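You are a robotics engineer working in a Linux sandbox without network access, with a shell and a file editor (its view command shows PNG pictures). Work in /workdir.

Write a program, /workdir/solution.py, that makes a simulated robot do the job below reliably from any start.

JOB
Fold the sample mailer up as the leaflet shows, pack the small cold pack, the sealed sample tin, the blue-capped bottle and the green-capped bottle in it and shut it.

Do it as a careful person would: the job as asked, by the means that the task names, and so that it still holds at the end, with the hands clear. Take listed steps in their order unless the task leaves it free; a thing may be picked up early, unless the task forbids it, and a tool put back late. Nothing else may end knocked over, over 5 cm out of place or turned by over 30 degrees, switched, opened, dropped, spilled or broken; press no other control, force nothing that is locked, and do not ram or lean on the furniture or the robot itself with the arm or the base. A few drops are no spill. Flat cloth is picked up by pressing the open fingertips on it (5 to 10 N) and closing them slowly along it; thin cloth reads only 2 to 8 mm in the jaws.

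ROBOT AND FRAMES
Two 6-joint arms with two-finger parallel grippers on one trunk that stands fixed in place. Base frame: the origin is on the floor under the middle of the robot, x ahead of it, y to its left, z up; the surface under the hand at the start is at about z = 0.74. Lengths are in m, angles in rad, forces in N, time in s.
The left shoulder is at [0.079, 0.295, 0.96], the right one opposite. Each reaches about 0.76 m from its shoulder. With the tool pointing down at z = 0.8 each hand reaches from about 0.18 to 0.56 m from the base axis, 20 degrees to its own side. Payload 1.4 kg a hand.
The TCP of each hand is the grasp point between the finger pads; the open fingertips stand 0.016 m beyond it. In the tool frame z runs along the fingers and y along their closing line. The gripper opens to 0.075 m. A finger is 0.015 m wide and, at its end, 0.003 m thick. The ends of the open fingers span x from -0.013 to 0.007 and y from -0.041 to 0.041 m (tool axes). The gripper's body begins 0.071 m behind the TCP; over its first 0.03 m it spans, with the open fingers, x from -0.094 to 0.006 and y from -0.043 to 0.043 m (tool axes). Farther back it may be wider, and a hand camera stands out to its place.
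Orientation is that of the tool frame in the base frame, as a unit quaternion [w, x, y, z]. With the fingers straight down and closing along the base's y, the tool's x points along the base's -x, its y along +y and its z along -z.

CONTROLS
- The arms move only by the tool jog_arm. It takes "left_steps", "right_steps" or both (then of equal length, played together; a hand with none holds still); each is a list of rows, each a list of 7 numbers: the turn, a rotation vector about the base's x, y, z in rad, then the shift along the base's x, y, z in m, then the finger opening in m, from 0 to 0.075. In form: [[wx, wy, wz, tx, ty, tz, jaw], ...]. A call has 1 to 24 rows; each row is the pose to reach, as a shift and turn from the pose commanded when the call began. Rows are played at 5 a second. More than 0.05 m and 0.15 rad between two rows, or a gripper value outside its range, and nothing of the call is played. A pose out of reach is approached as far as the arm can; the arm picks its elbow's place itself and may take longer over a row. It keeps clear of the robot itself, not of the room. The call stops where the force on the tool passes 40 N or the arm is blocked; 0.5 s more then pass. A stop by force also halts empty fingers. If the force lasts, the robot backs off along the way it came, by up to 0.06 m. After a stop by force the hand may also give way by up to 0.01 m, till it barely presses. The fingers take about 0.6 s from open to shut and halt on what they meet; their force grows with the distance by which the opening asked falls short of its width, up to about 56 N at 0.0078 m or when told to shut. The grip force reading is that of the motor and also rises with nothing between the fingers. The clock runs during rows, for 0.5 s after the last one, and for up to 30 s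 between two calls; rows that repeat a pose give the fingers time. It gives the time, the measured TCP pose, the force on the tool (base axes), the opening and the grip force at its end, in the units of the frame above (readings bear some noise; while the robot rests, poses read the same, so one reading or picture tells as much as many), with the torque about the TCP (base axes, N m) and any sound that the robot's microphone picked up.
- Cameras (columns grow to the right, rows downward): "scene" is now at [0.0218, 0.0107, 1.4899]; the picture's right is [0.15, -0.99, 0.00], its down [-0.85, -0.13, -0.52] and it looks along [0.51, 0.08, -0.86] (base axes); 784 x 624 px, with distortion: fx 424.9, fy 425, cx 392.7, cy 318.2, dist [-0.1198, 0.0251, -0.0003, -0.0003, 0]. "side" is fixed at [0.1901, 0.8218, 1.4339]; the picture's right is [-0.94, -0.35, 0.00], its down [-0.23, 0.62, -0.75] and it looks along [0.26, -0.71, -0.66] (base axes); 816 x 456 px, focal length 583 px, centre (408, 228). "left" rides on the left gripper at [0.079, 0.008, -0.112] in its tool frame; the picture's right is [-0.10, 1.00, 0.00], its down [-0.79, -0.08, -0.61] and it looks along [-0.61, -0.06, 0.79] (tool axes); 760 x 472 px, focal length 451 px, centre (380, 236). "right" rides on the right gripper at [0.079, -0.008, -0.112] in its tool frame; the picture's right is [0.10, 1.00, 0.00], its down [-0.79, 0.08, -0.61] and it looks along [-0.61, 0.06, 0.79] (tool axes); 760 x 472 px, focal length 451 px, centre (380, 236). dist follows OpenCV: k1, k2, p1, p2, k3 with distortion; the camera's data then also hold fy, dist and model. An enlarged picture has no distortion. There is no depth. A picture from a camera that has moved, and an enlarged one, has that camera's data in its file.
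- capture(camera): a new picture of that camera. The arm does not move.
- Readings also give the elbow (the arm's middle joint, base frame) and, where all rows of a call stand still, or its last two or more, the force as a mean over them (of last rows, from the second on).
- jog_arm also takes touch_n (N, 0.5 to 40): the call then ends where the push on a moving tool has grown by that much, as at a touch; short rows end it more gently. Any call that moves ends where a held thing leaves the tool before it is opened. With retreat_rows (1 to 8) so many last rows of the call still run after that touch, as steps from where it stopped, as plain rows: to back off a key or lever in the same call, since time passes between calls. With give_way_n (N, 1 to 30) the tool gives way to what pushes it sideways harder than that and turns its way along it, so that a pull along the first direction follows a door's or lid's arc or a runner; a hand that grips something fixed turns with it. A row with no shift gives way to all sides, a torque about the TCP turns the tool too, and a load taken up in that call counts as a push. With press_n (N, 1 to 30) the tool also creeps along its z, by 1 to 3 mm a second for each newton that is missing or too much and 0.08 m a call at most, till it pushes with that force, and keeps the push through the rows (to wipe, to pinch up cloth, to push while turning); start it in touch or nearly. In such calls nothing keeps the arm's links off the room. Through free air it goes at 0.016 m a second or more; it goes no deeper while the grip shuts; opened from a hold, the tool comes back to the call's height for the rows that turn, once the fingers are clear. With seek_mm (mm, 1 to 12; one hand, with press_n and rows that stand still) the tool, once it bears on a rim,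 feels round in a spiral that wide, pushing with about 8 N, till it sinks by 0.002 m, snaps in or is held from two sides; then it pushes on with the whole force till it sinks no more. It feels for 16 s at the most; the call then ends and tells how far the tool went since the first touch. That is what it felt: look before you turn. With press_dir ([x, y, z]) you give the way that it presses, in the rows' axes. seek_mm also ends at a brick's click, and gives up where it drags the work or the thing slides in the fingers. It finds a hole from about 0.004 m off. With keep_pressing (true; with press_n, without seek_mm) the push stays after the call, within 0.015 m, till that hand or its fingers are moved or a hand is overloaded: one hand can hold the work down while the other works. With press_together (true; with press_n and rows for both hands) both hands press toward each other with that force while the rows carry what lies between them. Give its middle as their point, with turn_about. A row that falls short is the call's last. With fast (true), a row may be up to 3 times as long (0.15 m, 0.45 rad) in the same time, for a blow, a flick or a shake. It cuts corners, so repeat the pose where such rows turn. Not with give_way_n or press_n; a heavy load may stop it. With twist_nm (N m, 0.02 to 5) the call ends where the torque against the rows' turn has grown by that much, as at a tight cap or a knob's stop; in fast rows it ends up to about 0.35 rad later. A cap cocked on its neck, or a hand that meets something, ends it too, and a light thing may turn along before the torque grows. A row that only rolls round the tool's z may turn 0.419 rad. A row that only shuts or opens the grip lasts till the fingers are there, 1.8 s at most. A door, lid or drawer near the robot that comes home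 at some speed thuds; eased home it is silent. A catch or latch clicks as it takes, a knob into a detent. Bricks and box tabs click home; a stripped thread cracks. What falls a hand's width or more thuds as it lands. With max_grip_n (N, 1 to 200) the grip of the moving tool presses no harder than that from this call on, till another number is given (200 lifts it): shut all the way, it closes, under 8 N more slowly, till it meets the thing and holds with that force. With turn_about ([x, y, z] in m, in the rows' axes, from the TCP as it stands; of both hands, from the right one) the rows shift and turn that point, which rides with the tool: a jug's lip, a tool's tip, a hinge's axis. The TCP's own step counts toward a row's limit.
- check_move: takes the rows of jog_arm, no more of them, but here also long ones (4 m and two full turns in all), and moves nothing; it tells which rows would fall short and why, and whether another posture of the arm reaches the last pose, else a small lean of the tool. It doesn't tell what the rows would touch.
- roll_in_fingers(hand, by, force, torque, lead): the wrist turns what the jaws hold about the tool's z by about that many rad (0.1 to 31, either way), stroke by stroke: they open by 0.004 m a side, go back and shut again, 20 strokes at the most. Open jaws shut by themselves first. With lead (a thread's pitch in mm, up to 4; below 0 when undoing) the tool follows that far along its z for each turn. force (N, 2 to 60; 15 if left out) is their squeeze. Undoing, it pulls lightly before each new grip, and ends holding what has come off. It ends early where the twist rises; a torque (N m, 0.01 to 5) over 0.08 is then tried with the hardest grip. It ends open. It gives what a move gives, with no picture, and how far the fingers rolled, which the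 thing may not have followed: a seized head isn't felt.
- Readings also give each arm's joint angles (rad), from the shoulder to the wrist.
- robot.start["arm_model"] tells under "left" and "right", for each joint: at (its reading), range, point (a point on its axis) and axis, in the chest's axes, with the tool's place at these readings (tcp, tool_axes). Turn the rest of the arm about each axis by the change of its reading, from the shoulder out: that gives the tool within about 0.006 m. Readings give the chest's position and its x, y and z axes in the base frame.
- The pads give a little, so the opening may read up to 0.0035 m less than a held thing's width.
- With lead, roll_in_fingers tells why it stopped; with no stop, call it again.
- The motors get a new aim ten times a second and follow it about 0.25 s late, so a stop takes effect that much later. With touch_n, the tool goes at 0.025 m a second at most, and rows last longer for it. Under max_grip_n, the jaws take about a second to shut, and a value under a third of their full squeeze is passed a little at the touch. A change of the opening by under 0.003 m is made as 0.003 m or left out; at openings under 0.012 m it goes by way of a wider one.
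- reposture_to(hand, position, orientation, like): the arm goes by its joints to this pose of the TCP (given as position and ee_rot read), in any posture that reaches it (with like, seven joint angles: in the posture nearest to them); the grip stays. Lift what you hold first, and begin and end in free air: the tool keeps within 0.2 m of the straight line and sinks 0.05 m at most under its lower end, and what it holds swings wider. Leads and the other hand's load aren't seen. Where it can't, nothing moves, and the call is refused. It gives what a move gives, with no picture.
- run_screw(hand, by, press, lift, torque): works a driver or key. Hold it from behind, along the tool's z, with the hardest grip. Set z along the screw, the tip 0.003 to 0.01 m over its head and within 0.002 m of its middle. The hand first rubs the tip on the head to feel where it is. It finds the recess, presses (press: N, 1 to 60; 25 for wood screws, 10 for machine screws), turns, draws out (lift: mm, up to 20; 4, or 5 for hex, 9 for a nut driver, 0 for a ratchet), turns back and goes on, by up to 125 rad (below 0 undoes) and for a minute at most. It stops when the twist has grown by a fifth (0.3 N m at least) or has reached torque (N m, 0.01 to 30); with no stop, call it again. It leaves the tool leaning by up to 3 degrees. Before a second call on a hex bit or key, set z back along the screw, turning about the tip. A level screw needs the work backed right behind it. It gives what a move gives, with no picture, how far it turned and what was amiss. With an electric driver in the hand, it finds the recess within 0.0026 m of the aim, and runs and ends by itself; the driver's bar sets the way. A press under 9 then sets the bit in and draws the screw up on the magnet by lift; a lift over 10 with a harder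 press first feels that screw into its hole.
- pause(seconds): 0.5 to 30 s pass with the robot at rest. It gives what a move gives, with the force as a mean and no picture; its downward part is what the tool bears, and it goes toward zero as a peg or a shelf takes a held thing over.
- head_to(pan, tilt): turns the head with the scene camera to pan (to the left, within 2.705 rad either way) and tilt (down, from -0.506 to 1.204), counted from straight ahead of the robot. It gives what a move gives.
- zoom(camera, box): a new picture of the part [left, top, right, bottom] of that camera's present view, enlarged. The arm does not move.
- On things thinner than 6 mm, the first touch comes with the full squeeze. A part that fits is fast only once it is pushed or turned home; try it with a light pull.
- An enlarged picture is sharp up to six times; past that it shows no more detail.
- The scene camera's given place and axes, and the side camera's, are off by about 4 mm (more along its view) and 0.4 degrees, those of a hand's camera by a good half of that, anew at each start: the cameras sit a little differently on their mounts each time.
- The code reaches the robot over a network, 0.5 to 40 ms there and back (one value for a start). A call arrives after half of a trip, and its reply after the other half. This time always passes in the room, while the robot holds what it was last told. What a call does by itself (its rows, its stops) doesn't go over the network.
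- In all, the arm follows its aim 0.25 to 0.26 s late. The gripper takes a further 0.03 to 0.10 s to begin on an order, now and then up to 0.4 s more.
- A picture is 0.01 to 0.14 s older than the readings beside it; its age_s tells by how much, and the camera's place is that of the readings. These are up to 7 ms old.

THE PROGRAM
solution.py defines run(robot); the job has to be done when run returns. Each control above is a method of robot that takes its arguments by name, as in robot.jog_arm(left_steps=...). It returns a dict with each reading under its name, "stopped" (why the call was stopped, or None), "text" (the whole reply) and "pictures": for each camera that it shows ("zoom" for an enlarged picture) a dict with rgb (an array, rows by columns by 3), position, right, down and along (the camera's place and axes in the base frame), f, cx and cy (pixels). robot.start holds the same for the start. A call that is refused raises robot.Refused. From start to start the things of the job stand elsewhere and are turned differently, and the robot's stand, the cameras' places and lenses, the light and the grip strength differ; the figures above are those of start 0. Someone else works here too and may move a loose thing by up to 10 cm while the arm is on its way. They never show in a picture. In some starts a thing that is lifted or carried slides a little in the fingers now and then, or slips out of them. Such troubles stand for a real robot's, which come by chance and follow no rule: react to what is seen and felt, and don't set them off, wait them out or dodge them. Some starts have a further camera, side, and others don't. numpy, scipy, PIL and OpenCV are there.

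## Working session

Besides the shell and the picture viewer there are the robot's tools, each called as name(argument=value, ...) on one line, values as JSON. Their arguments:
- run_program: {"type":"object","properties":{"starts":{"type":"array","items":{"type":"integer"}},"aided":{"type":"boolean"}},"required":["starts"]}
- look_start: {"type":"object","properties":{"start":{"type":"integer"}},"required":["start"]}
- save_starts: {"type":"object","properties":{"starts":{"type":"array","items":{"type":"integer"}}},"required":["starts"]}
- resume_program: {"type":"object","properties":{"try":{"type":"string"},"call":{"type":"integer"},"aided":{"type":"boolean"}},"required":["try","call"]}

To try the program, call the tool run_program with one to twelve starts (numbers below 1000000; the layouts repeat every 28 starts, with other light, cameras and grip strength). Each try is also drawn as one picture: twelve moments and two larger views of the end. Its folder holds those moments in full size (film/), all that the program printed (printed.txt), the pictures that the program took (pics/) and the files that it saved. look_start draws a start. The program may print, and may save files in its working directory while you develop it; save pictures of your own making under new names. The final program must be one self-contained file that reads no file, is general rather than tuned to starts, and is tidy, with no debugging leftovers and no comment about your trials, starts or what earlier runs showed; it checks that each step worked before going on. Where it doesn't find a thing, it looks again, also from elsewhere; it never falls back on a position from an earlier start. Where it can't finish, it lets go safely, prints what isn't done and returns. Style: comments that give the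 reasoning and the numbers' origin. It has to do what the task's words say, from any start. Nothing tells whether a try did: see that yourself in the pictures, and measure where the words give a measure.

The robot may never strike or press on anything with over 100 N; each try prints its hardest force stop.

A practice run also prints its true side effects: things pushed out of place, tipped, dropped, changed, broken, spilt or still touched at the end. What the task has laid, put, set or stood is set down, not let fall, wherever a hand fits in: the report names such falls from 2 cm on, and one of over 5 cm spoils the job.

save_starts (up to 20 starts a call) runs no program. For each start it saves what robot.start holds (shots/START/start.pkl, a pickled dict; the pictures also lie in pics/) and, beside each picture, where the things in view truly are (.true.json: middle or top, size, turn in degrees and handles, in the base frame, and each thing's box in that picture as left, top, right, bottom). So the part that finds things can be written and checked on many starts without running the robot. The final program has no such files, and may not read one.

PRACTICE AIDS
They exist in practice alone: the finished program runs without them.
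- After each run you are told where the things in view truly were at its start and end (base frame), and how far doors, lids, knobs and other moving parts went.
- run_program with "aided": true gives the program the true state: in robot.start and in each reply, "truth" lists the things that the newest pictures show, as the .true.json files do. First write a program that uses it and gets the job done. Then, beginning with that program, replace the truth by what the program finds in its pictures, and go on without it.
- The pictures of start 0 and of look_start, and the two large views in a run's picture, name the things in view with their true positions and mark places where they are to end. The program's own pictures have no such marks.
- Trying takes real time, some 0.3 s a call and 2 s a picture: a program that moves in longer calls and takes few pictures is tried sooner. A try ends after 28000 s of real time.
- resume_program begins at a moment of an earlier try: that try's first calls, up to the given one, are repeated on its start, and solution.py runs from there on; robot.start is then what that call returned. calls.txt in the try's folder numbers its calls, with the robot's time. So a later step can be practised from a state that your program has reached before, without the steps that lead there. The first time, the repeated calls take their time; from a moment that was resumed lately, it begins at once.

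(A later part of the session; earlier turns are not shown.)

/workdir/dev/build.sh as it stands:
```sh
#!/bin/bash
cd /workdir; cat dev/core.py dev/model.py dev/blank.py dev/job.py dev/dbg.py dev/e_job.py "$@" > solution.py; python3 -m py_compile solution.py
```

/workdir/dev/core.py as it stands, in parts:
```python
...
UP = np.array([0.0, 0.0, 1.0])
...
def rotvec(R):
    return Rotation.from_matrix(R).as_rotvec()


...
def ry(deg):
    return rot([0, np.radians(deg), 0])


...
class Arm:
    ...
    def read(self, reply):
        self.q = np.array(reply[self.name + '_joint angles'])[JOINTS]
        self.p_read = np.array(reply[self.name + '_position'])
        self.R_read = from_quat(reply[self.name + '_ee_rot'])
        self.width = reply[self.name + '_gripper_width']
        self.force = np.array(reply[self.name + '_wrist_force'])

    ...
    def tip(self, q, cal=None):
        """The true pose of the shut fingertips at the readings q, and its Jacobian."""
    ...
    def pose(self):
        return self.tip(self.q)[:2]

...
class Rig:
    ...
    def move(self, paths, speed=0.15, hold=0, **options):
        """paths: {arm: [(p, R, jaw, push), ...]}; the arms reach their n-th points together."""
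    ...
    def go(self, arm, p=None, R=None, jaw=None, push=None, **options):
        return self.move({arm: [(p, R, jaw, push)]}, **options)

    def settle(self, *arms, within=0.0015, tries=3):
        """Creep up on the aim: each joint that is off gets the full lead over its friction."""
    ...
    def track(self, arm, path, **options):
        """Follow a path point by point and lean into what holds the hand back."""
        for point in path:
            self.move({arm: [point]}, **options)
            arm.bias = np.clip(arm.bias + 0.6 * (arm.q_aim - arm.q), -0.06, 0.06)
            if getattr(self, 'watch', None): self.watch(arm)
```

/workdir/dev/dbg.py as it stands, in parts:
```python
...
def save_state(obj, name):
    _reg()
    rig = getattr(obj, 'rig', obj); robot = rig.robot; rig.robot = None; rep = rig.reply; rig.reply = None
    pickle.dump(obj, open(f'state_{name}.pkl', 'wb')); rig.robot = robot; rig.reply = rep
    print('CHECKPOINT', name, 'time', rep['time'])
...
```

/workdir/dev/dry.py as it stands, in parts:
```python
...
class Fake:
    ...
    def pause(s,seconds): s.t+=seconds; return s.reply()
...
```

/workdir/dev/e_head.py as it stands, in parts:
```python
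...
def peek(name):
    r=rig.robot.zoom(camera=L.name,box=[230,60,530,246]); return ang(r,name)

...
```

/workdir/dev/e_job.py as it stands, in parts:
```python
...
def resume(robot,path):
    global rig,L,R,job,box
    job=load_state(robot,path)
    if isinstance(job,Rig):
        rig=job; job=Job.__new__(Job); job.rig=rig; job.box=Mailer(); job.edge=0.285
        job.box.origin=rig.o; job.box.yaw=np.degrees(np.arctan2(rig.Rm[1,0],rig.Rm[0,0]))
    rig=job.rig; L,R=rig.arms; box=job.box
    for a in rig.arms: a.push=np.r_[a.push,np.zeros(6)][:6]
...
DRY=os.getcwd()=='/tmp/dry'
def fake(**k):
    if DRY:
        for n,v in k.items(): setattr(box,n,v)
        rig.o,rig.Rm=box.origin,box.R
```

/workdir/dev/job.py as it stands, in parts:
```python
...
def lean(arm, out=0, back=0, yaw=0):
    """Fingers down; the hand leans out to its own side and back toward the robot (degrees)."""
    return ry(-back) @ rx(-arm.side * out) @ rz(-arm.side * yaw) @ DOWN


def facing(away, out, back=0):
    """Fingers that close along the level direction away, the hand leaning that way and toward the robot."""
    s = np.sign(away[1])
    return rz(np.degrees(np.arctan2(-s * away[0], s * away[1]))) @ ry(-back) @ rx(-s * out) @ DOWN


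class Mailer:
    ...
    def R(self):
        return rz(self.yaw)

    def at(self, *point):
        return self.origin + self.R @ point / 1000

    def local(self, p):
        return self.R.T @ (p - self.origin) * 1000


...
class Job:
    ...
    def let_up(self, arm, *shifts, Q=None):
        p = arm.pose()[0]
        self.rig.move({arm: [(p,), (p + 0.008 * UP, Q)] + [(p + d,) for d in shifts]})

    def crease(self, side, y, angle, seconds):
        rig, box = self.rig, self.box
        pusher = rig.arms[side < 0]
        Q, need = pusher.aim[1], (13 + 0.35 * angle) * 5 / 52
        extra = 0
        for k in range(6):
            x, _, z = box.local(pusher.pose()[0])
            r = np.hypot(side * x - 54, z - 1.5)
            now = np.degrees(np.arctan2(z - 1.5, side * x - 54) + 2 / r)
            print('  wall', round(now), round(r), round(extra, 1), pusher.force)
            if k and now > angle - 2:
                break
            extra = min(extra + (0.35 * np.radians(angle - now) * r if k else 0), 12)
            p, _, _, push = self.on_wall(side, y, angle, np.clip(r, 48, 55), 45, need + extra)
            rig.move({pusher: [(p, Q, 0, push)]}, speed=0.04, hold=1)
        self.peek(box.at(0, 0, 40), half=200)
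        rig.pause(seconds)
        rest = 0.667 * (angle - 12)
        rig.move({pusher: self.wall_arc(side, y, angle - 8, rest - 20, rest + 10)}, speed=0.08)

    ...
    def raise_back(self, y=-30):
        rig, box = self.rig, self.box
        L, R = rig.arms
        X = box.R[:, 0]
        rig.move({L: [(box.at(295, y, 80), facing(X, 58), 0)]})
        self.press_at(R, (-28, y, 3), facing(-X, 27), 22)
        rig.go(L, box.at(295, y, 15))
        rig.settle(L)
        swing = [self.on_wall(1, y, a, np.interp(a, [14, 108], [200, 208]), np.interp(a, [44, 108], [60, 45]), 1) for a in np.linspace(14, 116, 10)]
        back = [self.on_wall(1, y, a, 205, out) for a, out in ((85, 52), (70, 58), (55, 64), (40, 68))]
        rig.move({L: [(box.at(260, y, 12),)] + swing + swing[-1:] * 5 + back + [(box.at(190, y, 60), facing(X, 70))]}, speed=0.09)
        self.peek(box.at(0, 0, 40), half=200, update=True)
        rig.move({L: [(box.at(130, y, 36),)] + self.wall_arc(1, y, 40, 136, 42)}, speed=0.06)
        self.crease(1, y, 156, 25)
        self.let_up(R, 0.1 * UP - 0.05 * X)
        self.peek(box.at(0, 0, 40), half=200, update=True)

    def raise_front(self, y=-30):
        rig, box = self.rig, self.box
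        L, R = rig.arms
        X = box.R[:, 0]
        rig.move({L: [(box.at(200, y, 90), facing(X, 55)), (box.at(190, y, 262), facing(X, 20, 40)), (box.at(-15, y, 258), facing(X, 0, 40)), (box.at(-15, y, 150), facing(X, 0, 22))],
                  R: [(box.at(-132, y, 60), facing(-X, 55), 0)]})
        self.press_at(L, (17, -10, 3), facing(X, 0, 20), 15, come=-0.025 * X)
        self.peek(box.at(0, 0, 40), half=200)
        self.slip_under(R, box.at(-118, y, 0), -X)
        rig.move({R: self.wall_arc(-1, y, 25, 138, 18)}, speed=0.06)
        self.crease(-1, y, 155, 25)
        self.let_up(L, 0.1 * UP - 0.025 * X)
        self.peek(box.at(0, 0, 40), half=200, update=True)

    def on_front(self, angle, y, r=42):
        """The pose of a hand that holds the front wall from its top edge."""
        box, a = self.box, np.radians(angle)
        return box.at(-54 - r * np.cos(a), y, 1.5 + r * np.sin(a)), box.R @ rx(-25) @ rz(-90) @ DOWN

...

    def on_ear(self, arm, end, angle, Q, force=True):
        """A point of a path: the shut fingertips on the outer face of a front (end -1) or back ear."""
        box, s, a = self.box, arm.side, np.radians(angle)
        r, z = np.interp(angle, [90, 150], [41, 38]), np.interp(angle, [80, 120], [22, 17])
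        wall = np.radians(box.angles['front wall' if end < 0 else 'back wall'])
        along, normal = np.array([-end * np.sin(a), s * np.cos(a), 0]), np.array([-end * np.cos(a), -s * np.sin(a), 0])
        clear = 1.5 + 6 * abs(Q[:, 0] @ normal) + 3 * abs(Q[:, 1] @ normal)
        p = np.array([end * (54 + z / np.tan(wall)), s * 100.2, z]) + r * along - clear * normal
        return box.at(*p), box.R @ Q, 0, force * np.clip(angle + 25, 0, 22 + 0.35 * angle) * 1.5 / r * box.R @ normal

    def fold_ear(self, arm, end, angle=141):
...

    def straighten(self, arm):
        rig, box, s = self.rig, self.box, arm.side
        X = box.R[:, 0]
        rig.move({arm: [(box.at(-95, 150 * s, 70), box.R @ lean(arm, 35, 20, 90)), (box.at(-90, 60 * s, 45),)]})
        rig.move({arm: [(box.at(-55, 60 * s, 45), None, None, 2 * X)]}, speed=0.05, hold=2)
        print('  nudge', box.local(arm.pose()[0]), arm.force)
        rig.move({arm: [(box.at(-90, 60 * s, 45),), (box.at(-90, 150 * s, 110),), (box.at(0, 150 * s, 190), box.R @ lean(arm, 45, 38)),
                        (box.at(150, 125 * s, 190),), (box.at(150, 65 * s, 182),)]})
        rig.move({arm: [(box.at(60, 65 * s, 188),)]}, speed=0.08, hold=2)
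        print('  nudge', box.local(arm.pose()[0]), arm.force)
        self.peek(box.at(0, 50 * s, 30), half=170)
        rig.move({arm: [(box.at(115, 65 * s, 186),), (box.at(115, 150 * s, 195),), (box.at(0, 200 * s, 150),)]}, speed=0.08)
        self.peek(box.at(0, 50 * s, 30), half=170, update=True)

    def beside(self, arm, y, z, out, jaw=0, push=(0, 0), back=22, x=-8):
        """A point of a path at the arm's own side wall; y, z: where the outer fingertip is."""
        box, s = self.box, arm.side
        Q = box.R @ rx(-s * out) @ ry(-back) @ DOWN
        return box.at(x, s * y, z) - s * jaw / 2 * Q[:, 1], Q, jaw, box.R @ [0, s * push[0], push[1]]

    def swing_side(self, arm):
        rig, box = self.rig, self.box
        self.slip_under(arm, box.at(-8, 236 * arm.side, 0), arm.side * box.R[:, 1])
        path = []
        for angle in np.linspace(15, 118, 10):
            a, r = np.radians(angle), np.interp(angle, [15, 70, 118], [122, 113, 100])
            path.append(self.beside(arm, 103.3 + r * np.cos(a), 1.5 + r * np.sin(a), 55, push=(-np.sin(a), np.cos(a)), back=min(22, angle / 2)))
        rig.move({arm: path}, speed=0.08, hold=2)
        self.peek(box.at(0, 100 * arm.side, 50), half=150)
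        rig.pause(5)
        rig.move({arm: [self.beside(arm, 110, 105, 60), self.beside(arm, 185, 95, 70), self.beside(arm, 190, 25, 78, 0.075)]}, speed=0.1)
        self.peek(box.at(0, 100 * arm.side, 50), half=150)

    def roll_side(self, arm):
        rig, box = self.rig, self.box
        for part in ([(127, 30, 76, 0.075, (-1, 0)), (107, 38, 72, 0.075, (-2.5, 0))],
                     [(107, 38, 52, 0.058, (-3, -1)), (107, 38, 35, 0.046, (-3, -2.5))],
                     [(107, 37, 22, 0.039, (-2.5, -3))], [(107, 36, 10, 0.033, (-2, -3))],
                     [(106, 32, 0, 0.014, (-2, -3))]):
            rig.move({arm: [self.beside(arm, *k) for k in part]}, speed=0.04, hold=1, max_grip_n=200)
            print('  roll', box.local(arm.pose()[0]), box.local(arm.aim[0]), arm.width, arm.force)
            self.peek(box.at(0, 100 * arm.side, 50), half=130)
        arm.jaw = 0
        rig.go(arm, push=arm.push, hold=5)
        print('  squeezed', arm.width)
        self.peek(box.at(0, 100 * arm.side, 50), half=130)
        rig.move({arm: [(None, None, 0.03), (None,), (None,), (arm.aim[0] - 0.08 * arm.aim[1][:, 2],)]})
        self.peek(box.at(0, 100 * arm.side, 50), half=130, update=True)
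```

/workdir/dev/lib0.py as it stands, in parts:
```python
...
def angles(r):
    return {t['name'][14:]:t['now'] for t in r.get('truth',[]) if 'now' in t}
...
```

```bash
cd /workdir
python3 - <<'E'
s=open('dev/job.py').read()
s=s.replace("facing(-X, 27), 22)","facing(-X, 33), 22)")
s=s.replace("if k else 0), 12)","if k else 0), 17)").replace("extra = min(extra + (0.35 *","extra = min(extra + (0.5 *")
a=s.index("    def on_front"); b=s.index("    def on_ear")
s=s[:a]+'''    def on_front(self, arm, y, angle=88, r=42):
        """The pose of a hand that holds the front wall from its top edge."""
        box, a = self.box, np.radians(angle)
        return box.at(-54 - r * np.cos(a), y, 1.5 + r * np.sin(a)), box.R @ ry(angle - 90) @ lean(arm, 25, 0, 90)

    def take_front(self, arm, y):
        rig = self.rig
        p, Q = self.on_front(arm, y)
        rig.move({arm: [(p - 0.06 * Q[:, 2], Q, 0.04), (p,)]})
        rig.settle(arm, within=0.003)
        arm.jaw = 0
        rig.go(arm, hold=4, max_grip_n=200)
        print('  pinch', arm.width)

    def leave_front(self, arm):
        p, Q = arm.aim
        self.rig.move({arm: [(None,), (None, None, 0.03), (None,), (None,), (p - 0.06 * Q[:, 2],)]})

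    def carry(self, arm, origin, yaw, y=-20):
        rig, box = self.rig, self.box
        self.take_front(arm, y)
        path = []
        for box.origin, box.yaw in zip(np.linspace(box.origin, origin, 12), np.linspace(box.yaw, yaw, 12)):
            p, Q = self.on_front(arm, y)
            path.append((p + 0.006 * UP, Q))
        rig.move({arm: path + [(p + 0.002 * UP,)]}, speed=0.08)
        rig.settle(arm, within=0.003)
        self.leave_front(arm)

'''+s[b:]
a=s.index("    def straighten"); b=s.index("    def beside")
s=s[:a]+'''    def straighten(self, arm):
        rig, box, s = self.rig, self.box, arm.side
        rig.move({arm: [(box.at(0, 170 * s, 190), box.R @ lean(arm, 45, 38)), (box.at(150, 125 * s, 190),), (box.at(150, 65 * s, 182),)]})
        rig.move({arm: [(box.at(55, 65 * s, 188),)]}, speed=0.08, hold=2)
        print('  nudge', box.local(arm.pose()[0]), arm.force)
        self.peek(box.at(0, 50 * s, 30), half=170)
        rig.move({arm: [(box.at(115, 65 * s, 186),), (box.at(115, 150 * s, 195),), (box.at(0, 200 * s, 150),)]}, speed=0.08)
        self.peek(box.at(0, 50 * s, 30), half=170, update=True)

'''+s[b:]
a=s.index("    def swing_side"); b=s.index("    def roll_side")
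s=s[:a]+'''    def swing_side(self, arm, holder):
        rig, box = self.rig, self.box
        p = holder.aim[0]
        rig.move({arm: [self.beside(arm, 260, 70, 55, back=5), self.beside(arm, 256, 12, 55, back=5)], holder: [(None,), (p + 0.028 * UP,)]})
        rig.settle(arm, holder, within=0.003)
        self.peek(box.at(0, 150 * arm.side, 20), half=150)
        rig.go(arm, *self.beside(arm, 222, 12, 55, back=5), speed=0.05)
        rig.move({holder: [(p,), (None, None, None, -12 * UP)]}, speed=0.04)
        path = []
        for angle in np.linspace(10, 90, 8):
            a, r = np.radians(angle), np.interp(angle, [10, 90], [121, 108])
            path.append(self.beside(arm, 103.3 + r * np.cos(a) + 4 * np.sin(a), 1.5 + r * np.sin(a) - 3 * np.cos(a), 55, push=(-np.sin(a), np.cos(a)), back=min(22, angle / 2)))
        rig.move({arm: path}, speed=0.08)
        self.peek(box.at(0, 100 * arm.side, 50), half=150)
        path = []
        for angle in np.arange(0, 106, 15):
            a, r = np.radians(angle), 36
            path.append(self.beside(arm, 103.3 - r * np.sin(a) + 4 * np.cos(a), 66.4 + r * np.cos(a) + 4 * np.sin(a), np.interp(angle, [0, 90], [55, 30]),
                                    push=(-3.5 * np.cos(a), -3.5 * np.sin(a))))
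        rig.track(arm, path, speed=0.06)
        self.peek(box.at(0, 100 * arm.side, 50), half=150)
        rig.pause(10)
        arm.bias[:] = 0
        rig.move({arm: [self.beside(arm, 90, 100, 45), self.beside(arm, 125, 112, 55), self.beside(arm, 185, 105, 70), self.beside(arm, 190, 25, 78, 0.075)]}, speed=0.1)
        self.peek(box.at(0, 100 * arm.side, 50), half=150)

'''+s[b:]
s=s.replace("(-3, -1)), (107, 38, 35, 0.046, (-3, -2.5))]","(-3, -2)), (107, 38, 35, 0.046, (-3, -5))]")
open('dev/job.py','w').write(s)
E
cat > dev/x.py <<'E'
@guard
def run(robot):
    resume(robot,'/workdir/runs/034_start0/state_spans.pkl')
    job.raise_back()
    if not DRY and box.angles['back wall']<85: return
    job.raise_front()
    save_state(job,'walls')
    if not DRY and box.angles['front wall']<75: return
    rig.move({R:[(box.at(-140,-10,80),),([0.33,-0.33,0.9],lean(R,0,20))]})
    job.carry(L,np.array([0.43,0,0.74]),0); fake()
    job.peek(box.at(0,0,40),half=200,update=True)
    if DRY: box.angles.update({n:-30 for n in box.angles if 'ear' in n})
    rig.go(L,box.at(-20,200,120),lean(L,35,10,30))
    save_state(job,'square')
    job.take_front(R,-40); rig.go(R,push=-12*UP)
    job.fold_ear(L,1); job.fold_ear(L,-1)
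    job.peek(box.at(0,100,40),half=150,update=True)
    if not DRY and box.angles['left front ear']<75: return
    job.straighten(L)
    save_state(job,'ears')
    job.swing_side(L,R)
    save_state(job,'swung')
    job.roll_side(L)
    save_state(job,'rolled')
E
dev/build.sh dev/x.py && ANG=80 python3 dev/dry.py | grep "miss [lr]\|Error\|dry\|DRY\|FAIL"
```

```text
  DRY call 39: gap (10, 'wrist', 'body') beam 67 miss 0.000 [825, 642]
  DRY call 40: gap (13, 'wrist', 'body') beam 67 miss 0.000 [643, 601]
  DRY call 41: gap (23, 'wrist', 'body') beam 67 miss 0.000 [643, 601]
  DRY call 46: gap (6, 'wrist', 'body') beam 67 miss 0.000 [643, 605]
dry time 285 calls 122
```

```bash
cd /workdir; sed -i 's/self.press_at(L, (17, -10, 3), facing(X, 0, 20), 15/self.press_at(L, (17, -10, 3), facing(X, 0, 27), 15/' dev/job.py; dev/build.sh dev/x.py && ANG=80 python3 dev/dry.py | grep "miss [lr]\|Error\|dry\|DRY\|FAIL"
```

```text
  DRY call 39: gap (15, 'wrist', 'body') beam 54 miss 0.000 [825, 642]
  DRY call 40: gap (19, 'wrist', 'body') beam 54 miss 0.000 [643, 601]
  DRY call 46: gap (14, 'wrist', 'body') beam 54 miss 0.000 [643, 605]
dry time 285 calls 122
```

resume_program(try="runs/034_start0", call=125, aided=true)

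```text
start 0: the program ran to its end; ended at 483 s after 133 calls; force stops 0; side effects: ml box front is still touched; picture: runs/054_start0/film.png
truly, at the start (base frame, m): sample mailer middle [0.434, 0.024, 0.741], turned -102.0 degrees; small cold pack middle [0.553, -0.292, 0.749], turned -42.0 degrees; sample mailer inside top [0.438, 0.023, 0.743], turned -102.0 degrees; sealed sample tin middle [0.346, -0.294, 0.751], turned 144.0 degrees; blue-capped bottle middle [0.389, 0.423, 0.753], turned -12.0 degrees; green-capped bottle middle [0.626, 0.329, 0.753], turned -111.0 degrees; sample mailer right front ear middle [0.324, -0.079, 0.741], turned to -0.0 degrees (shut 90.0, open 0.0); sample mailer left front ear middle [0.377, 0.163, 0.741], turned to -0.0 degrees (shut 90.0, open 0.0); sample mailer right outer wall middle [0.405, -0.109, 0.741], turned to -0.0 degrees (shut 90.0, open 0.0); sample mailer right wall top middle [0.397, -0.144, 0.741], turned to 0.0 degrees (shut 90.0, open 0.0); sample mailer right inner wall middle [0.39, -0.179, 0.741], turned to 0.0 degrees (shut 90.0, open 0.0); sample mailer front wall middle [0.35, 0.042, 0.741], turned to 0.0 degrees (shut 90.0, open 0.0); sample mailer left wall top middle [0.47, 0.192, 0.741], turned to 0.0 degrees (shut 90.0, open 0.0); sample mailer left outer wall middle [0.463, 0.157, 0.741], turned to -0.0 degrees (shut 90.0, open 0.0); sample mailer left inner wall middle [0.478, 0.226, 0.741], turned to 0.0 degrees (shut 90.0, open 0.0); sample mailer right back ear middle [0.49, -0.115, 0.741], turned to 0.0 degrees (shut 90.0, open 0.0)
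truly, at the end (base frame, m): sample mailer middle [0.428, -0.006, 0.742], turned -91.0 degrees; small cold pack middle [0.553, -0.292, 0.749], turned -42.0 degrees; sample mailer inside top [0.432, -0.006, 0.743], turned -91.0 degrees; sealed sample tin middle [0.346, -0.294, 0.751], turned 144.0 degrees; blue-capped bottle middle [0.389, 0.423, 0.753], turned -12.0 degrees; green-capped bottle middle [0.626, 0.329, 0.753], turned -111.0 degrees; sample mailer front wall middle [0.373, -0.006, 0.774], turned to 88.6 degrees (shut 90.0, open 0.0); sample mailer left inner wall middle [0.429, 0.11, 0.818], turned to 33.3 degrees (shut 90.0, open 0.0); sample mailer right front ear middle [0.356, -0.123, 0.772], turned to -42.5 degrees (shut 90.0, open 0.0); sample mailer left wall top middle [0.429, 0.136, 0.796], turned to 58.4 degrees (shut 90.0, open 0.0); sample mailer left front ear middle [0.398, 0.095, 0.773], turned to 86.7 degrees (shut 90.0, open 0.0); sample mailer left outer wall middle [0.429, 0.117, 0.767], turned to 51.4 degrees (shut 90.0, open 0.0); sample mailer left back ear middle [0.46, 0.095, 0.773], turned to 85.2 degrees (shut 90.0, open 0.0); sample mailer left lid wing middle [0.505, 0.109, 0.855], turned to 0.3 degrees (shut 90.0, open 0.0); sample mailer right outer wall middle [0.427, -0.142, 0.742], turned to 0.6 degrees (shut 90.0, open 0.0); sample mailer back wall middle [0.483, -0.007, 0.774], turned to 88.3 degrees (shut 90.0, open 0.0)
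truly, parts that move: sample mailer right front ear turns from 90 (shut) to 0 (open) degrees: -0 at the start, -74.7 to -0 on the way, -42.5 at the end; sample mailer left front ear turns from 90 (shut) to 0 (open) degrees: -0 at the start, -74.7 to 145.1 on the way, 86.7 at the end; sample mailer right outer wall turns from 90 (shut) to 0 (open) degrees: -0 at the start, -0 to 0.8 on the way, 0.6 at the end; sample mailer right wall top turns from 90 (shut) to 0 (open) degrees: 0 at the start, 0 to 0.1 on the way, 0.1 at the end; sample mailer right inner wall turns from 90 (shut) to 0 (open) degrees: 0 at the start, -0.1 to 0 on the way, -0.1 at the end; sample mailer front wall turns from 90 (shut) to 0 (open) degrees: 0 at the start, 0 to 160 on the way, 88.6 at the end; sample mailer left wall top turns from 90 (shut) to 0 (open) degrees: 0 at the start, 0 to 98.9 on the way, 58.4 at the end; sample mailer left outer wall turns from 90 (shut) to 0 (open) degrees: -0 at the start, -1 to 90.4 on the way, 51.4 at the end
 [-2.1 -7.3 15.5]
  wall 152 47 9.6 [-1.2 -5.6 14.7]
  wall 155 47 10.8 [ 0.  -5.5 14.2]
   truth  [0.373, -0.048, 0.741] y91.0 t0 BW=88 FW=152 LBE=-43 LFE=-46 LOW=-1 lid=-23 RBE=-43 RFE=-46
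   truth  [0.373, -0.047, 0.741] y91.0 t0 BW=88 FW=96 LFE=-43 lid=-23 RBE=-43 RFE=-43 RLW=-1 TF=21
CHECKPOINT walls time 331.4
  pinch 0.0024
   truth  [0.43, 0.001, 0.741] y0.0 t0 BW=87 FW=85 LBE=-43 LFE=-43 lid=-23 RFE=-43 RLW=-1 TF=21
CHECKPOINT square time 351.4
  pinch 0.0027
   truth  [0.431, 0.002, 0.742] y0.0 t0 BW=81 FW=88 LBE=143 LFE=-43 RFE=-43
   truth  [0.431, 0.002, 0.742] y0.0 t0 BW=81 FW=88 LBE=85 LFE=145 RFE=-43
   truth  [0.431, 0.002, 0.742] y0.0 t0 BW=81 FW=88 LBE=85 LFE=87 RFE=-43
  nudge [ 61.1255  67.9443 193.8132] [3.5 0.7 0.6]
   truth  [0.431, 0.002, 0.745] y0.0 t4 BW=93 FW=92 lid=-11 RBE=-42 RFE=-43 RLW=-1 ROW=1 TF=27
   truth  [0.431, 0.002, 0.742] y0.0 t0 BW=92 FW=88 LFE=87 lid=-19 RBE=-42 RFE=-42 RLW=-1 ROW=1
CHECKPOINT ears time 440.9
   truth  [0.427, 0.0, 0.755] y0.0 t13 BW=91 FW=75 LFE=87 RBE=-42 RFE=-42 ROW=1
   truth  [0.428, -0.007, 0.742] y-1.0 t0 BW=89 FW=89 LBE=89 LFE=88 LIW=6 LOW=80 LWT=7 RFE=-42
   truth  [0.428, -0.007, 0.741] y-1.0 t0 BW=89 FW=89 LBE=90 LFE=90 LIW=8 LOW=90 LWT=98 RFE=-42
   truth  [0.428, -0.007, 0.742] y-1.0 t0 BW=89 FW=89 LBE=86 LFE=87 LIW=2 LOW=51 LWT=58 RFE=-42
CHECKPOINT swung time 470.0
  roll [-12.1485  93.7202  72.4376] [-8.     95.4119 73.6646] 0.0751 [ 0.   1.2 -2.2]
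   truth  [0.428, -0.007, 0.742] y-1.0 t0 BW=89 FW=89 LBE=88 LFE=88 LIW=2 LOW=78 LWT=58 RFE=-42
  roll [-16.1834  82.9022  48.9293] [-8.     88.1595 51.1923] 0.0462 [0.3 0.5 0.7]
   truth  [0.428, -0.007, 0.742] y-1.0 t0 BW=88 FW=89 LBE=89 LFE=89 LIW=9 LOW=84 LWT=94 RFE=-42
  roll [-14.9924  79.545   44.22  ] [-8.     88.9199 44.3048] 0.0378 [-2.2  1.6  2.6]
   truth  [0.428, -0.007, 0.741] y-1.0 t0 BW=88 FW=89 LBE=89 LFE=89 LIW=24 LOW=89 LWT=96 RFE=-42
  roll [-14.072   80.2957  39.9048] [-8.     90.7507 38.8652] 0.0324 [-3.7  1.   3.4]
   truth  [0.428, -0.007, 0.741] y-1.0 t0 BW=88 FW=89 LBE=90 LFE=90 LIW=38 LOW=90 LWT=99 RFE=-42
  roll [-14.576   86.3421  38.5061] [-8. 99. 32.] 0.0175 [-1.9  2.3  7.4]
   truth  [0.428, -0.007, 0.741] y-1.0 t0 BW=88 FW=89 LBE=89 LFE=89 LIW=62 LOW=89 LWT=99 RFE=-42
  squeezed 0.017
   truth  [0.428, -0.007, 0.741] y-1.0 t0 BW=88 FW=89 LBE=89 LFE=89 LIW=64 LOW=89 LWT=98 RFE=-42
   truth  [0.428, -0.006, 0.742] y-1.0 t0 BW=88 FW=89 LBE=85 LFE=87 LIW=33 LOW=51 LWT=58 RFE=-42
CHECKPOINT rolled time 483.2
```

```bash
cd /workdir
python3 - <<'E'
s=open('dev/job.py').read()
a=s.index("    def swing_side")
s=s[:a]+'''    def follow(self, holder):
        """The box goes with the hand that holds it."""
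        box = self.box
        p, Q = holder.pose()
        box.yaw = self.grasp[1] + np.degrees(rotvec(Q @ self.grasp[2].T)[2])
        box.origin[:2] = (p - box.R @ self.grasp[0] / 1000)[:2]
        print('  follow', box.origin, round(box.yaw, 1))

    def swing_side(self, arm, holder):
        rig, box = self.rig, self.box
        p = holder.aim[0]
        rig.move({arm: [self.beside(arm, 260, 70, 55, back=5, x=-22), self.beside(arm, 256, 13, 55, back=5, x=-22)], holder: [(None,), (p + 0.028 * UP,)]})
        rig.settle(arm, holder, within=0.003)
        rig.go(arm, *self.beside(arm, 222, 10, 55, back=5, x=-22), speed=0.05)
        rig.move({holder: [(p,), (None, None, None, -12 * UP)]}, speed=0.04)
        self.follow(holder)
        path = []
        for angle in np.linspace(10, 90, 8):
            a, r = np.radians(angle), np.interp(angle, [10, 90], [121, 112])
            path.append(self.beside(arm, 103.3 + r * np.cos(a) + 4 * np.sin(a), 1.5 + r * np.sin(a) - 3 * np.cos(a), np.interp(angle, [50, 90], [55, 45]),
                                    push=(-np.sin(a), np.cos(a)), back=min(22, angle / 2), x=np.interp(angle, [10, 90], [-22, -8])))
        rig.move({arm: path}, speed=0.08)
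        self.follow(holder)
        self.peek(box.at(0, 100 * arm.side, 50), half=150)

    def over(self, arm, y, z, out, jaw, push):
        """As beside, but y, z: where the inner fingertip is."""
        p, Q, _, push = self.beside(arm, y, z, out, 0, push)
        return p + arm.side * jaw / 2 * Q[:, 1], Q, jaw, push

    def roll_side(self, arm, holder):
        rig, box = self.rig, self.box
        rig.go(arm, *self.over(arm, 108, 114, 45, 0.07, (-1, 0)), speed=0.06)
        for part in ([(95, 113, 40, 0.07, (-3, -1)), (83, 110, 36, 0.07, (-3, -1.5)), (64, 94, 26, 0.07, (-1.5, -2.5))],
                     [(56, 78, 19, 0.07, (0, -2.5)), (54, 63, 12, 0.066, (0, -3))],
                     [(55, 44, 6, 0.054, (0, -3))], [(63, 28, 2, 0.044, (0, -2))], [(76, 16, 0, 0.03, (0, -1))]):
            self.follow(holder)
            rig.track(arm, [self.over(arm, *k) for k in part], speed=0.05)
            print('  roll', box.local(arm.pose()[0]), box.local(arm.aim[0]), arm.width, arm.force)
            self.peek(box.at(0, 100 * arm.side, 50), half=130)
            if len(part) == 2:
                rig.pause(10)
        arm.bias[:] = 0
        for jaw in (0.02, 0.013, 0):
            rig.go(arm, *self.beside(arm, 105 - 4 * (jaw == 0), 13, 0, jaw), hold=1 + 5 * (jaw == 0))
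            print('  squeezed', box.local(arm.pose()[0]), arm.width, arm.force)
            self.peek(box.at(0, 100 * arm.side, 50), half=130)
        rig.move({arm: [(None, None, 0.03), (None,), (None,), (arm.aim[0] - 0.1 * arm.aim[1][:, 2],)]})
        self.peek(box.at(0, 100 * arm.side, 50), half=130, update=True)
'''
s=s.replace("        print('  pinch', arm.width)\n","        print('  pinch', arm.width)\n        self.grasp = self.box.local(arm.pose()[0]), self.box.yaw, arm.pose()[1]\n")
open('dev/job.py','w').write(s)
E
cat > dev/x.py <<'E'
@guard
def run(robot):
    resume(robot,'/workdir/runs/054_start0/state_ears.pkl')
    job.grasp = box.local(R.pose()[0]), box.yaw, R.pose()[1]
    job.swing_side(L,R)
    save_state(job,'swung')
    job.roll_side(L,R)
    save_state(job,'rolled')
E
dev/build.sh dev/x.py && python3 dev/dry.py | grep "miss [lr]\|Error\|dry\|DRY\|FAIL"; grep " 440.9 s" runs/054_start0/calls.txt
```

```text
  DRY call 14: gap (13, 'finger', 'finger') beam 95 miss 0.000 [761, 313]
  DRY call 15: gap (13, 'finger', 'finger') beam 96 miss 0.000 [761, 313]
  DRY call 16: gap (19, 'body', 'finger') beam 98 miss 0.000 [761, 313]
dry time 37 calls 20
225 440.9 s jog_arm
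226 440.9 s zoom
```

resume_program(try="runs/054_start0", call=226, aided=true)

```text
start 0: the program ran to its end; ended at 477 s after 28 calls; force stops 0; side effects: ml box front is still touched; ml box left inner is still touched; picture: runs/055_start0/film.png
truly, at the start (base frame, m): sample mailer middle [0.434, 0.024, 0.741], turned -102.0 degrees; small cold pack middle [0.553, -0.292, 0.749], turned -42.0 degrees; sample mailer inside top [0.438, 0.023, 0.743], turned -102.0 degrees; sealed sample tin middle [0.346, -0.294, 0.751], turned 144.0 degrees; blue-capped bottle middle [0.389, 0.423, 0.753], turned -12.0 degrees; green-capped bottle middle [0.626, 0.329, 0.753], turned -111.0 degrees; sample mailer right front ear middle [0.324, -0.079, 0.741], turned to -0.0 degrees (shut 90.0, open 0.0); sample mailer left front ear middle [0.377, 0.163, 0.741], turned to -0.0 degrees (shut 90.0, open 0.0); sample mailer right outer wall middle [0.405, -0.109, 0.741], turned to -0.0 degrees (shut 90.0, open 0.0); sample mailer right wall top middle [0.397, -0.144, 0.741], turned to 0.0 degrees (shut 90.0, open 0.0); sample mailer right inner wall middle [0.39, -0.179, 0.741], turned to 0.0 degrees (shut 90.0, open 0.0); sample mailer front wall middle [0.35, 0.042, 0.741], turned to 0.0 degrees (shut 90.0, open 0.0); sample mailer left wall top middle [0.47, 0.192, 0.741], turned to 0.0 degrees (shut 90.0, open 0.0); sample mailer left outer wall middle [0.463, 0.157, 0.741], turned to -0.0 degrees (shut 90.0, open 0.0); sample mailer left inner wall middle [0.478, 0.226, 0.741], turned to 0.0 degrees (shut 90.0, open 0.0); sample mailer right back ear middle [0.49, -0.115, 0.741], turned to 0.0 degrees (shut 90.0, open 0.0)
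truly, at the end (base frame, m): sample mailer middle [0.43, -0.006, 0.742], turned -91.0 degrees; small cold pack middle [0.553, -0.292, 0.749], turned -42.0 degrees; sample mailer inside top [0.434, -0.006, 0.743], turned -91.0 degrees; sealed sample tin middle [0.346, -0.294, 0.751], turned 144.0 degrees; blue-capped bottle middle [0.389, 0.423, 0.753], turned -12.0 degrees; green-capped bottle middle [0.626, 0.329, 0.753], turned -111.0 degrees; sample mailer front wall middle [0.374, -0.006, 0.774], turned to 87.8 degrees (shut 90.0, open 0.0); sample mailer left inner wall middle [0.431, 0.118, 0.84], turned to 1.3 degrees (shut 90.0, open 0.0); sample mailer right front ear middle [0.357, -0.123, 0.772], turned to -42.5 degrees (shut 90.0, open 0.0); sample mailer left wall top middle [0.431, 0.122, 0.805], turned to 30.2 degrees (shut 90.0, open 0.0); sample mailer left front ear middle [0.399, 0.095, 0.773], turned to 86.8 degrees (shut 90.0, open 0.0); sample mailer left outer wall middle [0.431, 0.11, 0.772], turned to 66.5 degrees (shut 90.0, open 0.0); sample mailer right outer wall middle [0.428, -0.142, 0.742], turned to 0.6 degrees (shut 90.0, open 0.0); sample mailer left back ear middle [0.462, 0.095, 0.774], turned to 86.7 degrees (shut 90.0, open 0.0); sample mailer back wall middle [0.485, -0.007, 0.774], turned to 87.6 degrees (shut 90.0, open 0.0); sample mailer left lid wing middle [0.508, 0.109, 0.855], turned to 0.3 degrees (shut 90.0, open 0.0)
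truly, parts that move: sample mailer right front ear turns from 90 (shut) to 0 (open) degrees: -0 at the start, -74.7 to -0 on the way, -42.5 at the end; sample mailer left front ear turns from 90 (shut) to 0 (open) degrees: -0 at the start, -74.7 to 145.1 on the way, 86.8 at the end; sample mailer right outer wall turns from 90 (shut) to 0 (open) degrees: -0 at the start, -0 to 0.8 on the way, 0.6 at the end; sample mailer right wall top turns from 90 (shut) to 0 (open) degrees: 0 at the start, 0 to 0.1 on the way, 0.1 at the end; sample mailer right inner wall turns from 90 (shut) to 0 (open) degrees: 0 at the start, -0.1 to 0 on the way, -0.1 at the end; sample mailer front wall turns from 90 (shut) to 0 (open) degrees: 0 at the start, 0 to 160 on the way, 87.8 at the end; sample mailer left wall top turns from 90 (shut) to 0 (open) degrees: 0 at the start, 0 to 53.6 on the way, 30.2 at the end; sample mailer left outer wall turns from 90 (shut) to 0 (open) degrees: -0 at the start, -1 to 83.7 on the way, 66.5 at the end
  follow [ 0.4283 -0.0045  0.74  ] -0.4
  follow [ 0.4283 -0.0045  0.74  ] -0.4
   truth  [0.429, -0.006, 0.741] y-1.0 t0 BW=89 FW=88 LBE=89 LFE=89 LIW=6 LOW=84 LWT=7 RFE=-42
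CHECKPOINT swung time 450.1
  follow [ 0.4283 -0.0045  0.74  ] -0.4
  roll [-10.76   101.7676  71.75  ] [-8.     95.4578 78.657 ] 0.0702 [-2.3  1.8  0.3]
   truth  [0.429, -0.006, 0.742] y-1.0 t0 BW=89 FW=88 LBE=87 LFE=87 LOW=62 RFE=-42
  follow [ 0.4283 -0.0045  0.74  ] -0.4
  roll [-10.3258  99.6449  59.6187] [-8.     86.2789 56.1389] 0.0675 [-2.8  4.5  7.5]
   truth  [0.429, -0.006, 0.741] y-1.0 t0 BW=89 FW=88 LBE=87 LFE=87 LIW=7 LOW=62 LWT=8 RFE=-42
  follow [ 0.4281 -0.0047  0.74  ] -0.4
  roll [ -9.4268 112.1092  50.0789] [-8.     81.8521 41.1777] 0.0551 [-4.3  8.9 13. ]
   truth  [0.429, -0.006, 0.741] y-1.0 t0 BW=89 FW=88 LBE=86 LFE=87 LIW=12 LOW=54 LWT=22 RFE=-42
  follow [ 0.4281 -0.0047  0.74  ] -0.4
  roll [-10.1008 119.6308  44.6578] [-8.     84.9866 27.2322] 0.0454 [-3.  10.8 18.9]
   truth  [0.429, -0.006, 0.741] y-1.0 t0 BW=89 FW=88 LBE=85 LFE=85 LIW=1 LOW=50 LWT=43 RFE=-42
  follow [ 0.4281 -0.0047  0.74  ] -0.4
  roll [-10.9333 117.9614  46.8097] [-8. 91. 16.] 0.0402 [-0.7  5.6 34.9]
   truth  [0.429, -0.006, 0.742] y-1.0 t1 BW=89 FW=87 LBE=86 LFE=84 LIW=-11 LOW=53 LWT=53 RFE=-42
  squeezed [ -9.9127 119.9876  47.1936] 0.0397 [ 1.8 -0.6 25.3]
   truth  [0.429, -0.006, 0.742] y-1.0 t0 BW=89 FW=86 LBE=86 LFE=84 LIW=-12 LOW=53 LWT=52 RFE=-42
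  squeezed [-10.0552 119.4904  48.0791] 0.0389 [ 3.4 -4.  21.8]
   truth  [0.43, -0.006, 0.742] y-1.0 t0 BW=88 FW=86 LBE=86 LFE=83 LIW=-12 LOW=54 LWT=51 RFE=-42
  squeezed [ -8.7181 138.2658  47.8036] 0.0051 [-3.5  8.  17.6]
   truth  [0.43, -0.006, 0.741] y-1.0 t0 BW=88 FW=87 LBE=85 LFE=86 LIW=-9 LOW=50 LWT=54 RFE=-42
   truth  [0.43, -0.006, 0.742] y-1.0 t0 BW=88 FW=88 LBE=87 LFE=87 LIW=1 LOW=66 LWT=30 RFE=-42
CHECKPOINT rolled time 477.2
```

```bash
cd /workdir; python3 - <<'E'
s=open('dev/job.py').read()
s=s.replace('''        self.follow(holder)
        self.peek(box.at(0, 100 * arm.side, 50), half=150)

    def over''','''        self.follow(holder)
        path = []
        for angle in np.arange(0, 106, 15):
            a, r = np.radians(angle), 38
            path.append(self.beside(arm, 103.3 - r * np.sin(a) + 4 * np.cos(a), 66.4 + r * np.cos(a) + 4 * np.sin(a), np.interp(angle, [0, 90], [45, 30]),
                                    push=(-3.5 * np.cos(a), -3.5 * np.sin(a))))
        rig.track(arm, path, speed=0.06)
        self.peek(box.at(0, 100 * arm.side, 50), half=150)
        rig.pause(10)
        arm.bias[:] = 0
        rig.move({arm: [self.beside(arm, 85, 95, 36), self.beside(arm, 125, 100, 45), self.beside(arm, 180, 82, 45)]}, speed=0.1)

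    def over''')
s=s.replace("        rig.go(arm, *self.over(arm, 108, 114, 45, 0.07, (-1, 0)), speed=0.06)\n        for part in ([(95, 113, 40, 0.07, (-3, -1)), (83, 110, 36, 0.07, (-3, -1.5)), (64, 94, 26, 0.07, (-1.5, -2.5))],",
"        rig.go(arm, *self.over(arm, 155, 102, 45, 0.07, (0, 0)), hold=3)\n        for part in ([(100, 102, 36, 0.07, (-1, -0.5)), (64, 94, 26, 0.07, (-1, -1.5))],")
s=s.replace("            if len(part) == 2:\n                rig.pause(10)\n","")
open('dev/job.py','w').write(s)
E
dev/build.sh dev/x.py && python3 dev/dry.py | grep "miss [lr]\|Error\|dry\|DRY\|FAIL"
```

```text
  DRY call 21: gap (24, 'finger', 'finger') beam 93 miss 0.000 [770, 313]
  DRY call 22: gap (12, 'finger', 'finger') beam 94 miss 0.000 [770, 313]
  DRY call 23: gap (13, 'finger', 'finger') beam 96 miss 0.000 [770, 313]
  DRY call 24: gap (19, 'body', 'finger') beam 98 miss 0.000 [770, 313]
dry time 46 calls 28
```

resume_program(try="runs/054_start0", call=226, aided=true)

```text
start 0: the program ran to its end; ended at 486 s after 36 calls; force stops 0; side effects: ml box front is still touched; picture: runs/056_start0/film.png
truly, at the start (base frame, m): sample mailer middle [0.434, 0.024, 0.741], turned -102.0 degrees; small cold pack middle [0.553, -0.292, 0.749], turned -42.0 degrees; sample mailer inside top [0.438, 0.023, 0.743], turned -102.0 degrees; sealed sample tin middle [0.346, -0.294, 0.751], turned 144.0 degrees; blue-capped bottle middle [0.389, 0.423, 0.753], turned -12.0 degrees; green-capped bottle middle [0.626, 0.329, 0.753], turned -111.0 degrees; sample mailer right front ear middle [0.324, -0.079, 0.741], turned to -0.0 degrees (shut 90.0, open 0.0); sample mailer left front ear middle [0.377, 0.163, 0.741], turned to -0.0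 degrees (shut 90.0, open 0.0); sample mailer right outer wall middle [0.405, -0.109, 0.741], turned to -0.0 degrees (shut 90.0, open 0.0); sample mailer right wall top middle [0.397, -0.144, 0.741], turned to 0.0 degrees (shut 90.0, open 0.0); sample mailer right inner wall middle [0.39, -0.179, 0.741], turned to 0.0 degrees (shut 90.0, open 0.0); sample mailer front wall middle [0.35, 0.042, 0.741], turned to 0.0 degrees (shut 90.0, open 0.0); sample mailer left wall top middle [0.47, 0.192, 0.741], turned to 0.0 degrees (shut 90.0, open 0.0); sample mailer left outer wall middle [0.463, 0.157, 0.741], turned to -0.0 degrees (shut 90.0, open 0.0); sample mailer left inner wall middle [0.478, 0.226, 0.741], turned to 0.0 degrees (shut 90.0, open 0.0); sample mailer right back ear middle [0.49, -0.115, 0.741], turned to 0.0 degrees (shut 90.0, open 0.0)
truly, at the end (base frame, m): sample mailer middle [0.43, -0.005, 0.741], turned -90.0 degrees; small cold pack middle [0.553, -0.292, 0.749], turned -42.0 degrees; sample mailer inside top [0.434, -0.006, 0.743], turned -90.0 degrees; sealed sample tin middle [0.346, -0.294, 0.751], turned 144.0 degrees; blue-capped bottle middle [0.389, 0.423, 0.753], turned -12.0 degrees; green-capped bottle middle [0.626, 0.329, 0.753], turned -111.0 degrees; sample mailer front wall middle [0.375, -0.005, 0.774], turned to 87.5 degrees (shut 90.0, open 0.0); sample mailer left wall top middle [0.431, 0.095, 0.808], turned to 69.6 degrees (shut 90.0, open 0.0); sample mailer right front ear middle [0.358, -0.122, 0.772], turned to -42.5 degrees (shut 90.0, open 0.0); sample mailer left front ear middle [0.4, 0.095, 0.774], turned to 89.5 degrees (shut 90.0, open 0.0); sample mailer left inner wall middle [0.431, 0.091, 0.777], turned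 to 108.9 degrees (shut 90.0, open 0.0); sample mailer left outer wall middle [0.431, 0.098, 0.774], turned to 89.8 degrees (shut 90.0, open 0.0); sample mailer right outer wall middle [0.429, -0.141, 0.742], turned to 0.5 degrees (shut 90.0, open 0.0); sample mailer left back ear middle [0.463, 0.094, 0.774], turned to 89.5 degrees (shut 90.0, open 0.0); sample mailer back wall middle [0.486, -0.006, 0.774], turned to 86.9 degrees (shut 90.0, open 0.0); sample mailer left lid wing middle [0.51, 0.11, 0.854], turned to 0.3 degrees (shut 90.0, open 0.0)
truly, parts that move: sample mailer right front ear turns from 90 (shut) to 0 (open) degrees: -0 at the start, -42.5 to -0 on the way, -42.5 at the end; sample mailer left front ear turns from 90 (shut) to 0 (open) degrees: -0 at the start, -0 to 90 on the way, 89.5 at the end; sample mailer right outer wall turns from 90 (shut) to 0 (open) degrees: -0 at the start, -0 to 0.8 on the way, 0.5 at the end; sample mailer right wall top turns from 90 (shut) to 0 (open) degrees: 0 at the start, 0 to 0.1 on the way, 0.1 at the end; sample mailer right inner wall turns from 90 (shut) to 0 (open) degrees: 0 at the start, 0 to 0 on the way, 0 at the end; sample mailer front wall turns from 90 (shut) to 0 (open) degrees: 0 at the start, 0 to 88.1 on the way, 87.5 at the end; sample mailer left wall top turns from 90 (shut) to 0 (open) degrees: 0 at the start, 0 to 99 on the way, 69.6 at the end; sample mailer left outer wall turns from 90 (shut) to 0 (open) degrees: -0 at the start, -0 to 90.4 on the way, 89.8 at the end
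  follow [ 0.4287 -0.0043  0.74  ] -0.3
  follow [ 0.4285 -0.004   0.74  ] -0.3
   truth  [0.43, -0.006, 0.741] y-1.0 t0 BW=89 FW=88 LBE=90 LFE=90 LIW=9 LOW=90 LWT=99 RFE=-42
CHECKPOINT swung time 468.6
  follow [ 0.4285 -0.004   0.74  ] -0.3
  roll [-10.2467  96.501   74.3325] [-8.     95.4578 78.657 ] 0.0702 [-2.1  1.3  0.4]
   truth  [0.43, -0.006, 0.742] y0.0 t0 BW=88 FW=88 LBE=88 LFE=88 LIW=3 LOW=79 LWT=73 RFE=-42
  follow [ 0.4285 -0.004   0.74  ] -0.3
  roll [-10.5919  88.6285  57.0698] [-8.     86.2789 56.1389] 0.0662 [-2.2  2.3  3.8]
   truth  [0.43, -0.006, 0.741] y-1.0 t0 BW=88 FW=88 LBE=89 LFE=88 LIW=12 LOW=81 LWT=92 RFE=-42
  follow [ 0.4285 -0.004   0.74  ] -0.3
  roll [-6.8815 80.7491 45.1057] [-8.     81.8521 41.1777] 0.054 [-1.5  2.1  3.9]
   truth  [0.43, -0.006, 0.741] y-1.0 t0 BW=88 FW=88 LBE=89 LFE=89 LIW=48 LOW=84 LWT=74 RFE=-42
  follow [ 0.4285 -0.004   0.74  ] -0.3
  roll [-7.2177 80.7674 26.5537] [-8.     84.9866 27.2322] 0.0443 [-0.4  2.8  1.4]
   truth  [0.43, -0.006, 0.741] y-1.0 t0 BW=89 FW=88 LBE=89 LFE=89 LIW=42 LOW=89 LWT=98 RFE=-42
  follow [ 0.4285 -0.004   0.74  ] -0.3
  roll [-5.5277 87.5678 20.435 ] [-8. 91. 16.] 0.0297 [-0.6 -0.8  2.9]
   truth  [0.43, -0.006, 0.741] y-1.0 t0 BW=89 FW=88 LBE=89 LFE=89 LIW=59 LOW=89 LWT=98 RFE=-42
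  squeezed [-5.2365 92.6157 19.8616] 0.0224 [ 0.  -0.4  7.8]
   truth  [0.43, -0.006, 0.741] y-1.0 t0 BW=89 FW=88 LBE=90 LFE=90 LIW=77 LOW=90 LWT=87 RFE=-42
  squeezed [-4.6279 95.6121 20.832 ] 0.0146 [ 1.8 -0.5  4.5]
   truth  [0.43, -0.006, 0.741] y-1.0 t0 BW=89 FW=88 LBE=90 LFE=90 LIW=101 LOW=90 LWT=72 RFE=-42
  squeezed [-4.4996 98.9221 20.242 ] 0.0084 [ 2.  -1.8  2. ]
   truth  [0.43, -0.006, 0.742] y0.0 t0 BW=87 FW=87 LBE=90 LFE=90 LIW=109 LOW=90 LWT=72 RFE=-42
   truth  [0.43, -0.005, 0.741] y0.0 t0 BW=87 FW=88 LBE=90 LFE=90 LIW=109 LOW=90 LWT=70 RFE=-42
CHECKPOINT rolled time 486.1
```

```bash
cd /workdir
cat > dev/x.py <<'E'
@guard
def run(robot):
    resume(robot,'/workdir/runs/056_start0/state_rolled.pkl')
    job.follow(R)
    Q=box.R@lean(L,10,18,80)
    p=box.at(0,97,70)
    rig.move({L:[(p+0.04*UP,Q,0),(p+0.008*UP,)]},hold=2); rig.settle(L)
    rig.go(L,p-0.002*UP,speed=0.012)
    for N in (6,12,18,25):
        rig.go(L,push=-N*UP,hold=1); print(N,tip(L),L.force)
        job.peek(box.at(0,100,50),half=110)
    job.let_up(L,[0,0.05,0.05])
    job.peek(box.at(0,100,50),half=110,update=True)
    save_state(job,'seated')
E
dev/build.sh dev/x.py && python3 dev/dry.py | grep "miss [lr]\|Error\|dry\|DRY\|FAIL"; tail -1 runs/056_start0/calls.txt
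```

```text
  DRY call 1: gap (1, 'body', 'finger') beam 107 miss 0.000 [827, 842]
  DRY call 2: gap (4, 'body', 'body') beam 170 miss 0.000 [842, 308]
  DRY call 3: gap (1, 'body', 'finger') beam 170 miss 0.000 [842, 308]
  DRY call 4: gap (3, 'body', 'body') beam 170 miss 0.000 [842, 308]
  DRY call 5: gap (-5, 'body', 'finger') beam 170 miss 0.000 [843, 294]
  DRY call 6: gap (0, 'body', 'finger') beam 170 miss 0.000 [845, 294]
  DRY call 7: gap (14, 'body', 'finger') beam 170 miss 0.000 [845, 294]
  DRY call 8: gap (23, 'body', 'finger') beam 168 miss 0.000 [845, 294]
  DRY call 9: gap (22, 'wrist', 'body') beam 149 miss 0.000 [845, 294]
dry time 16 calls 10
262 486.1 s zoom
```

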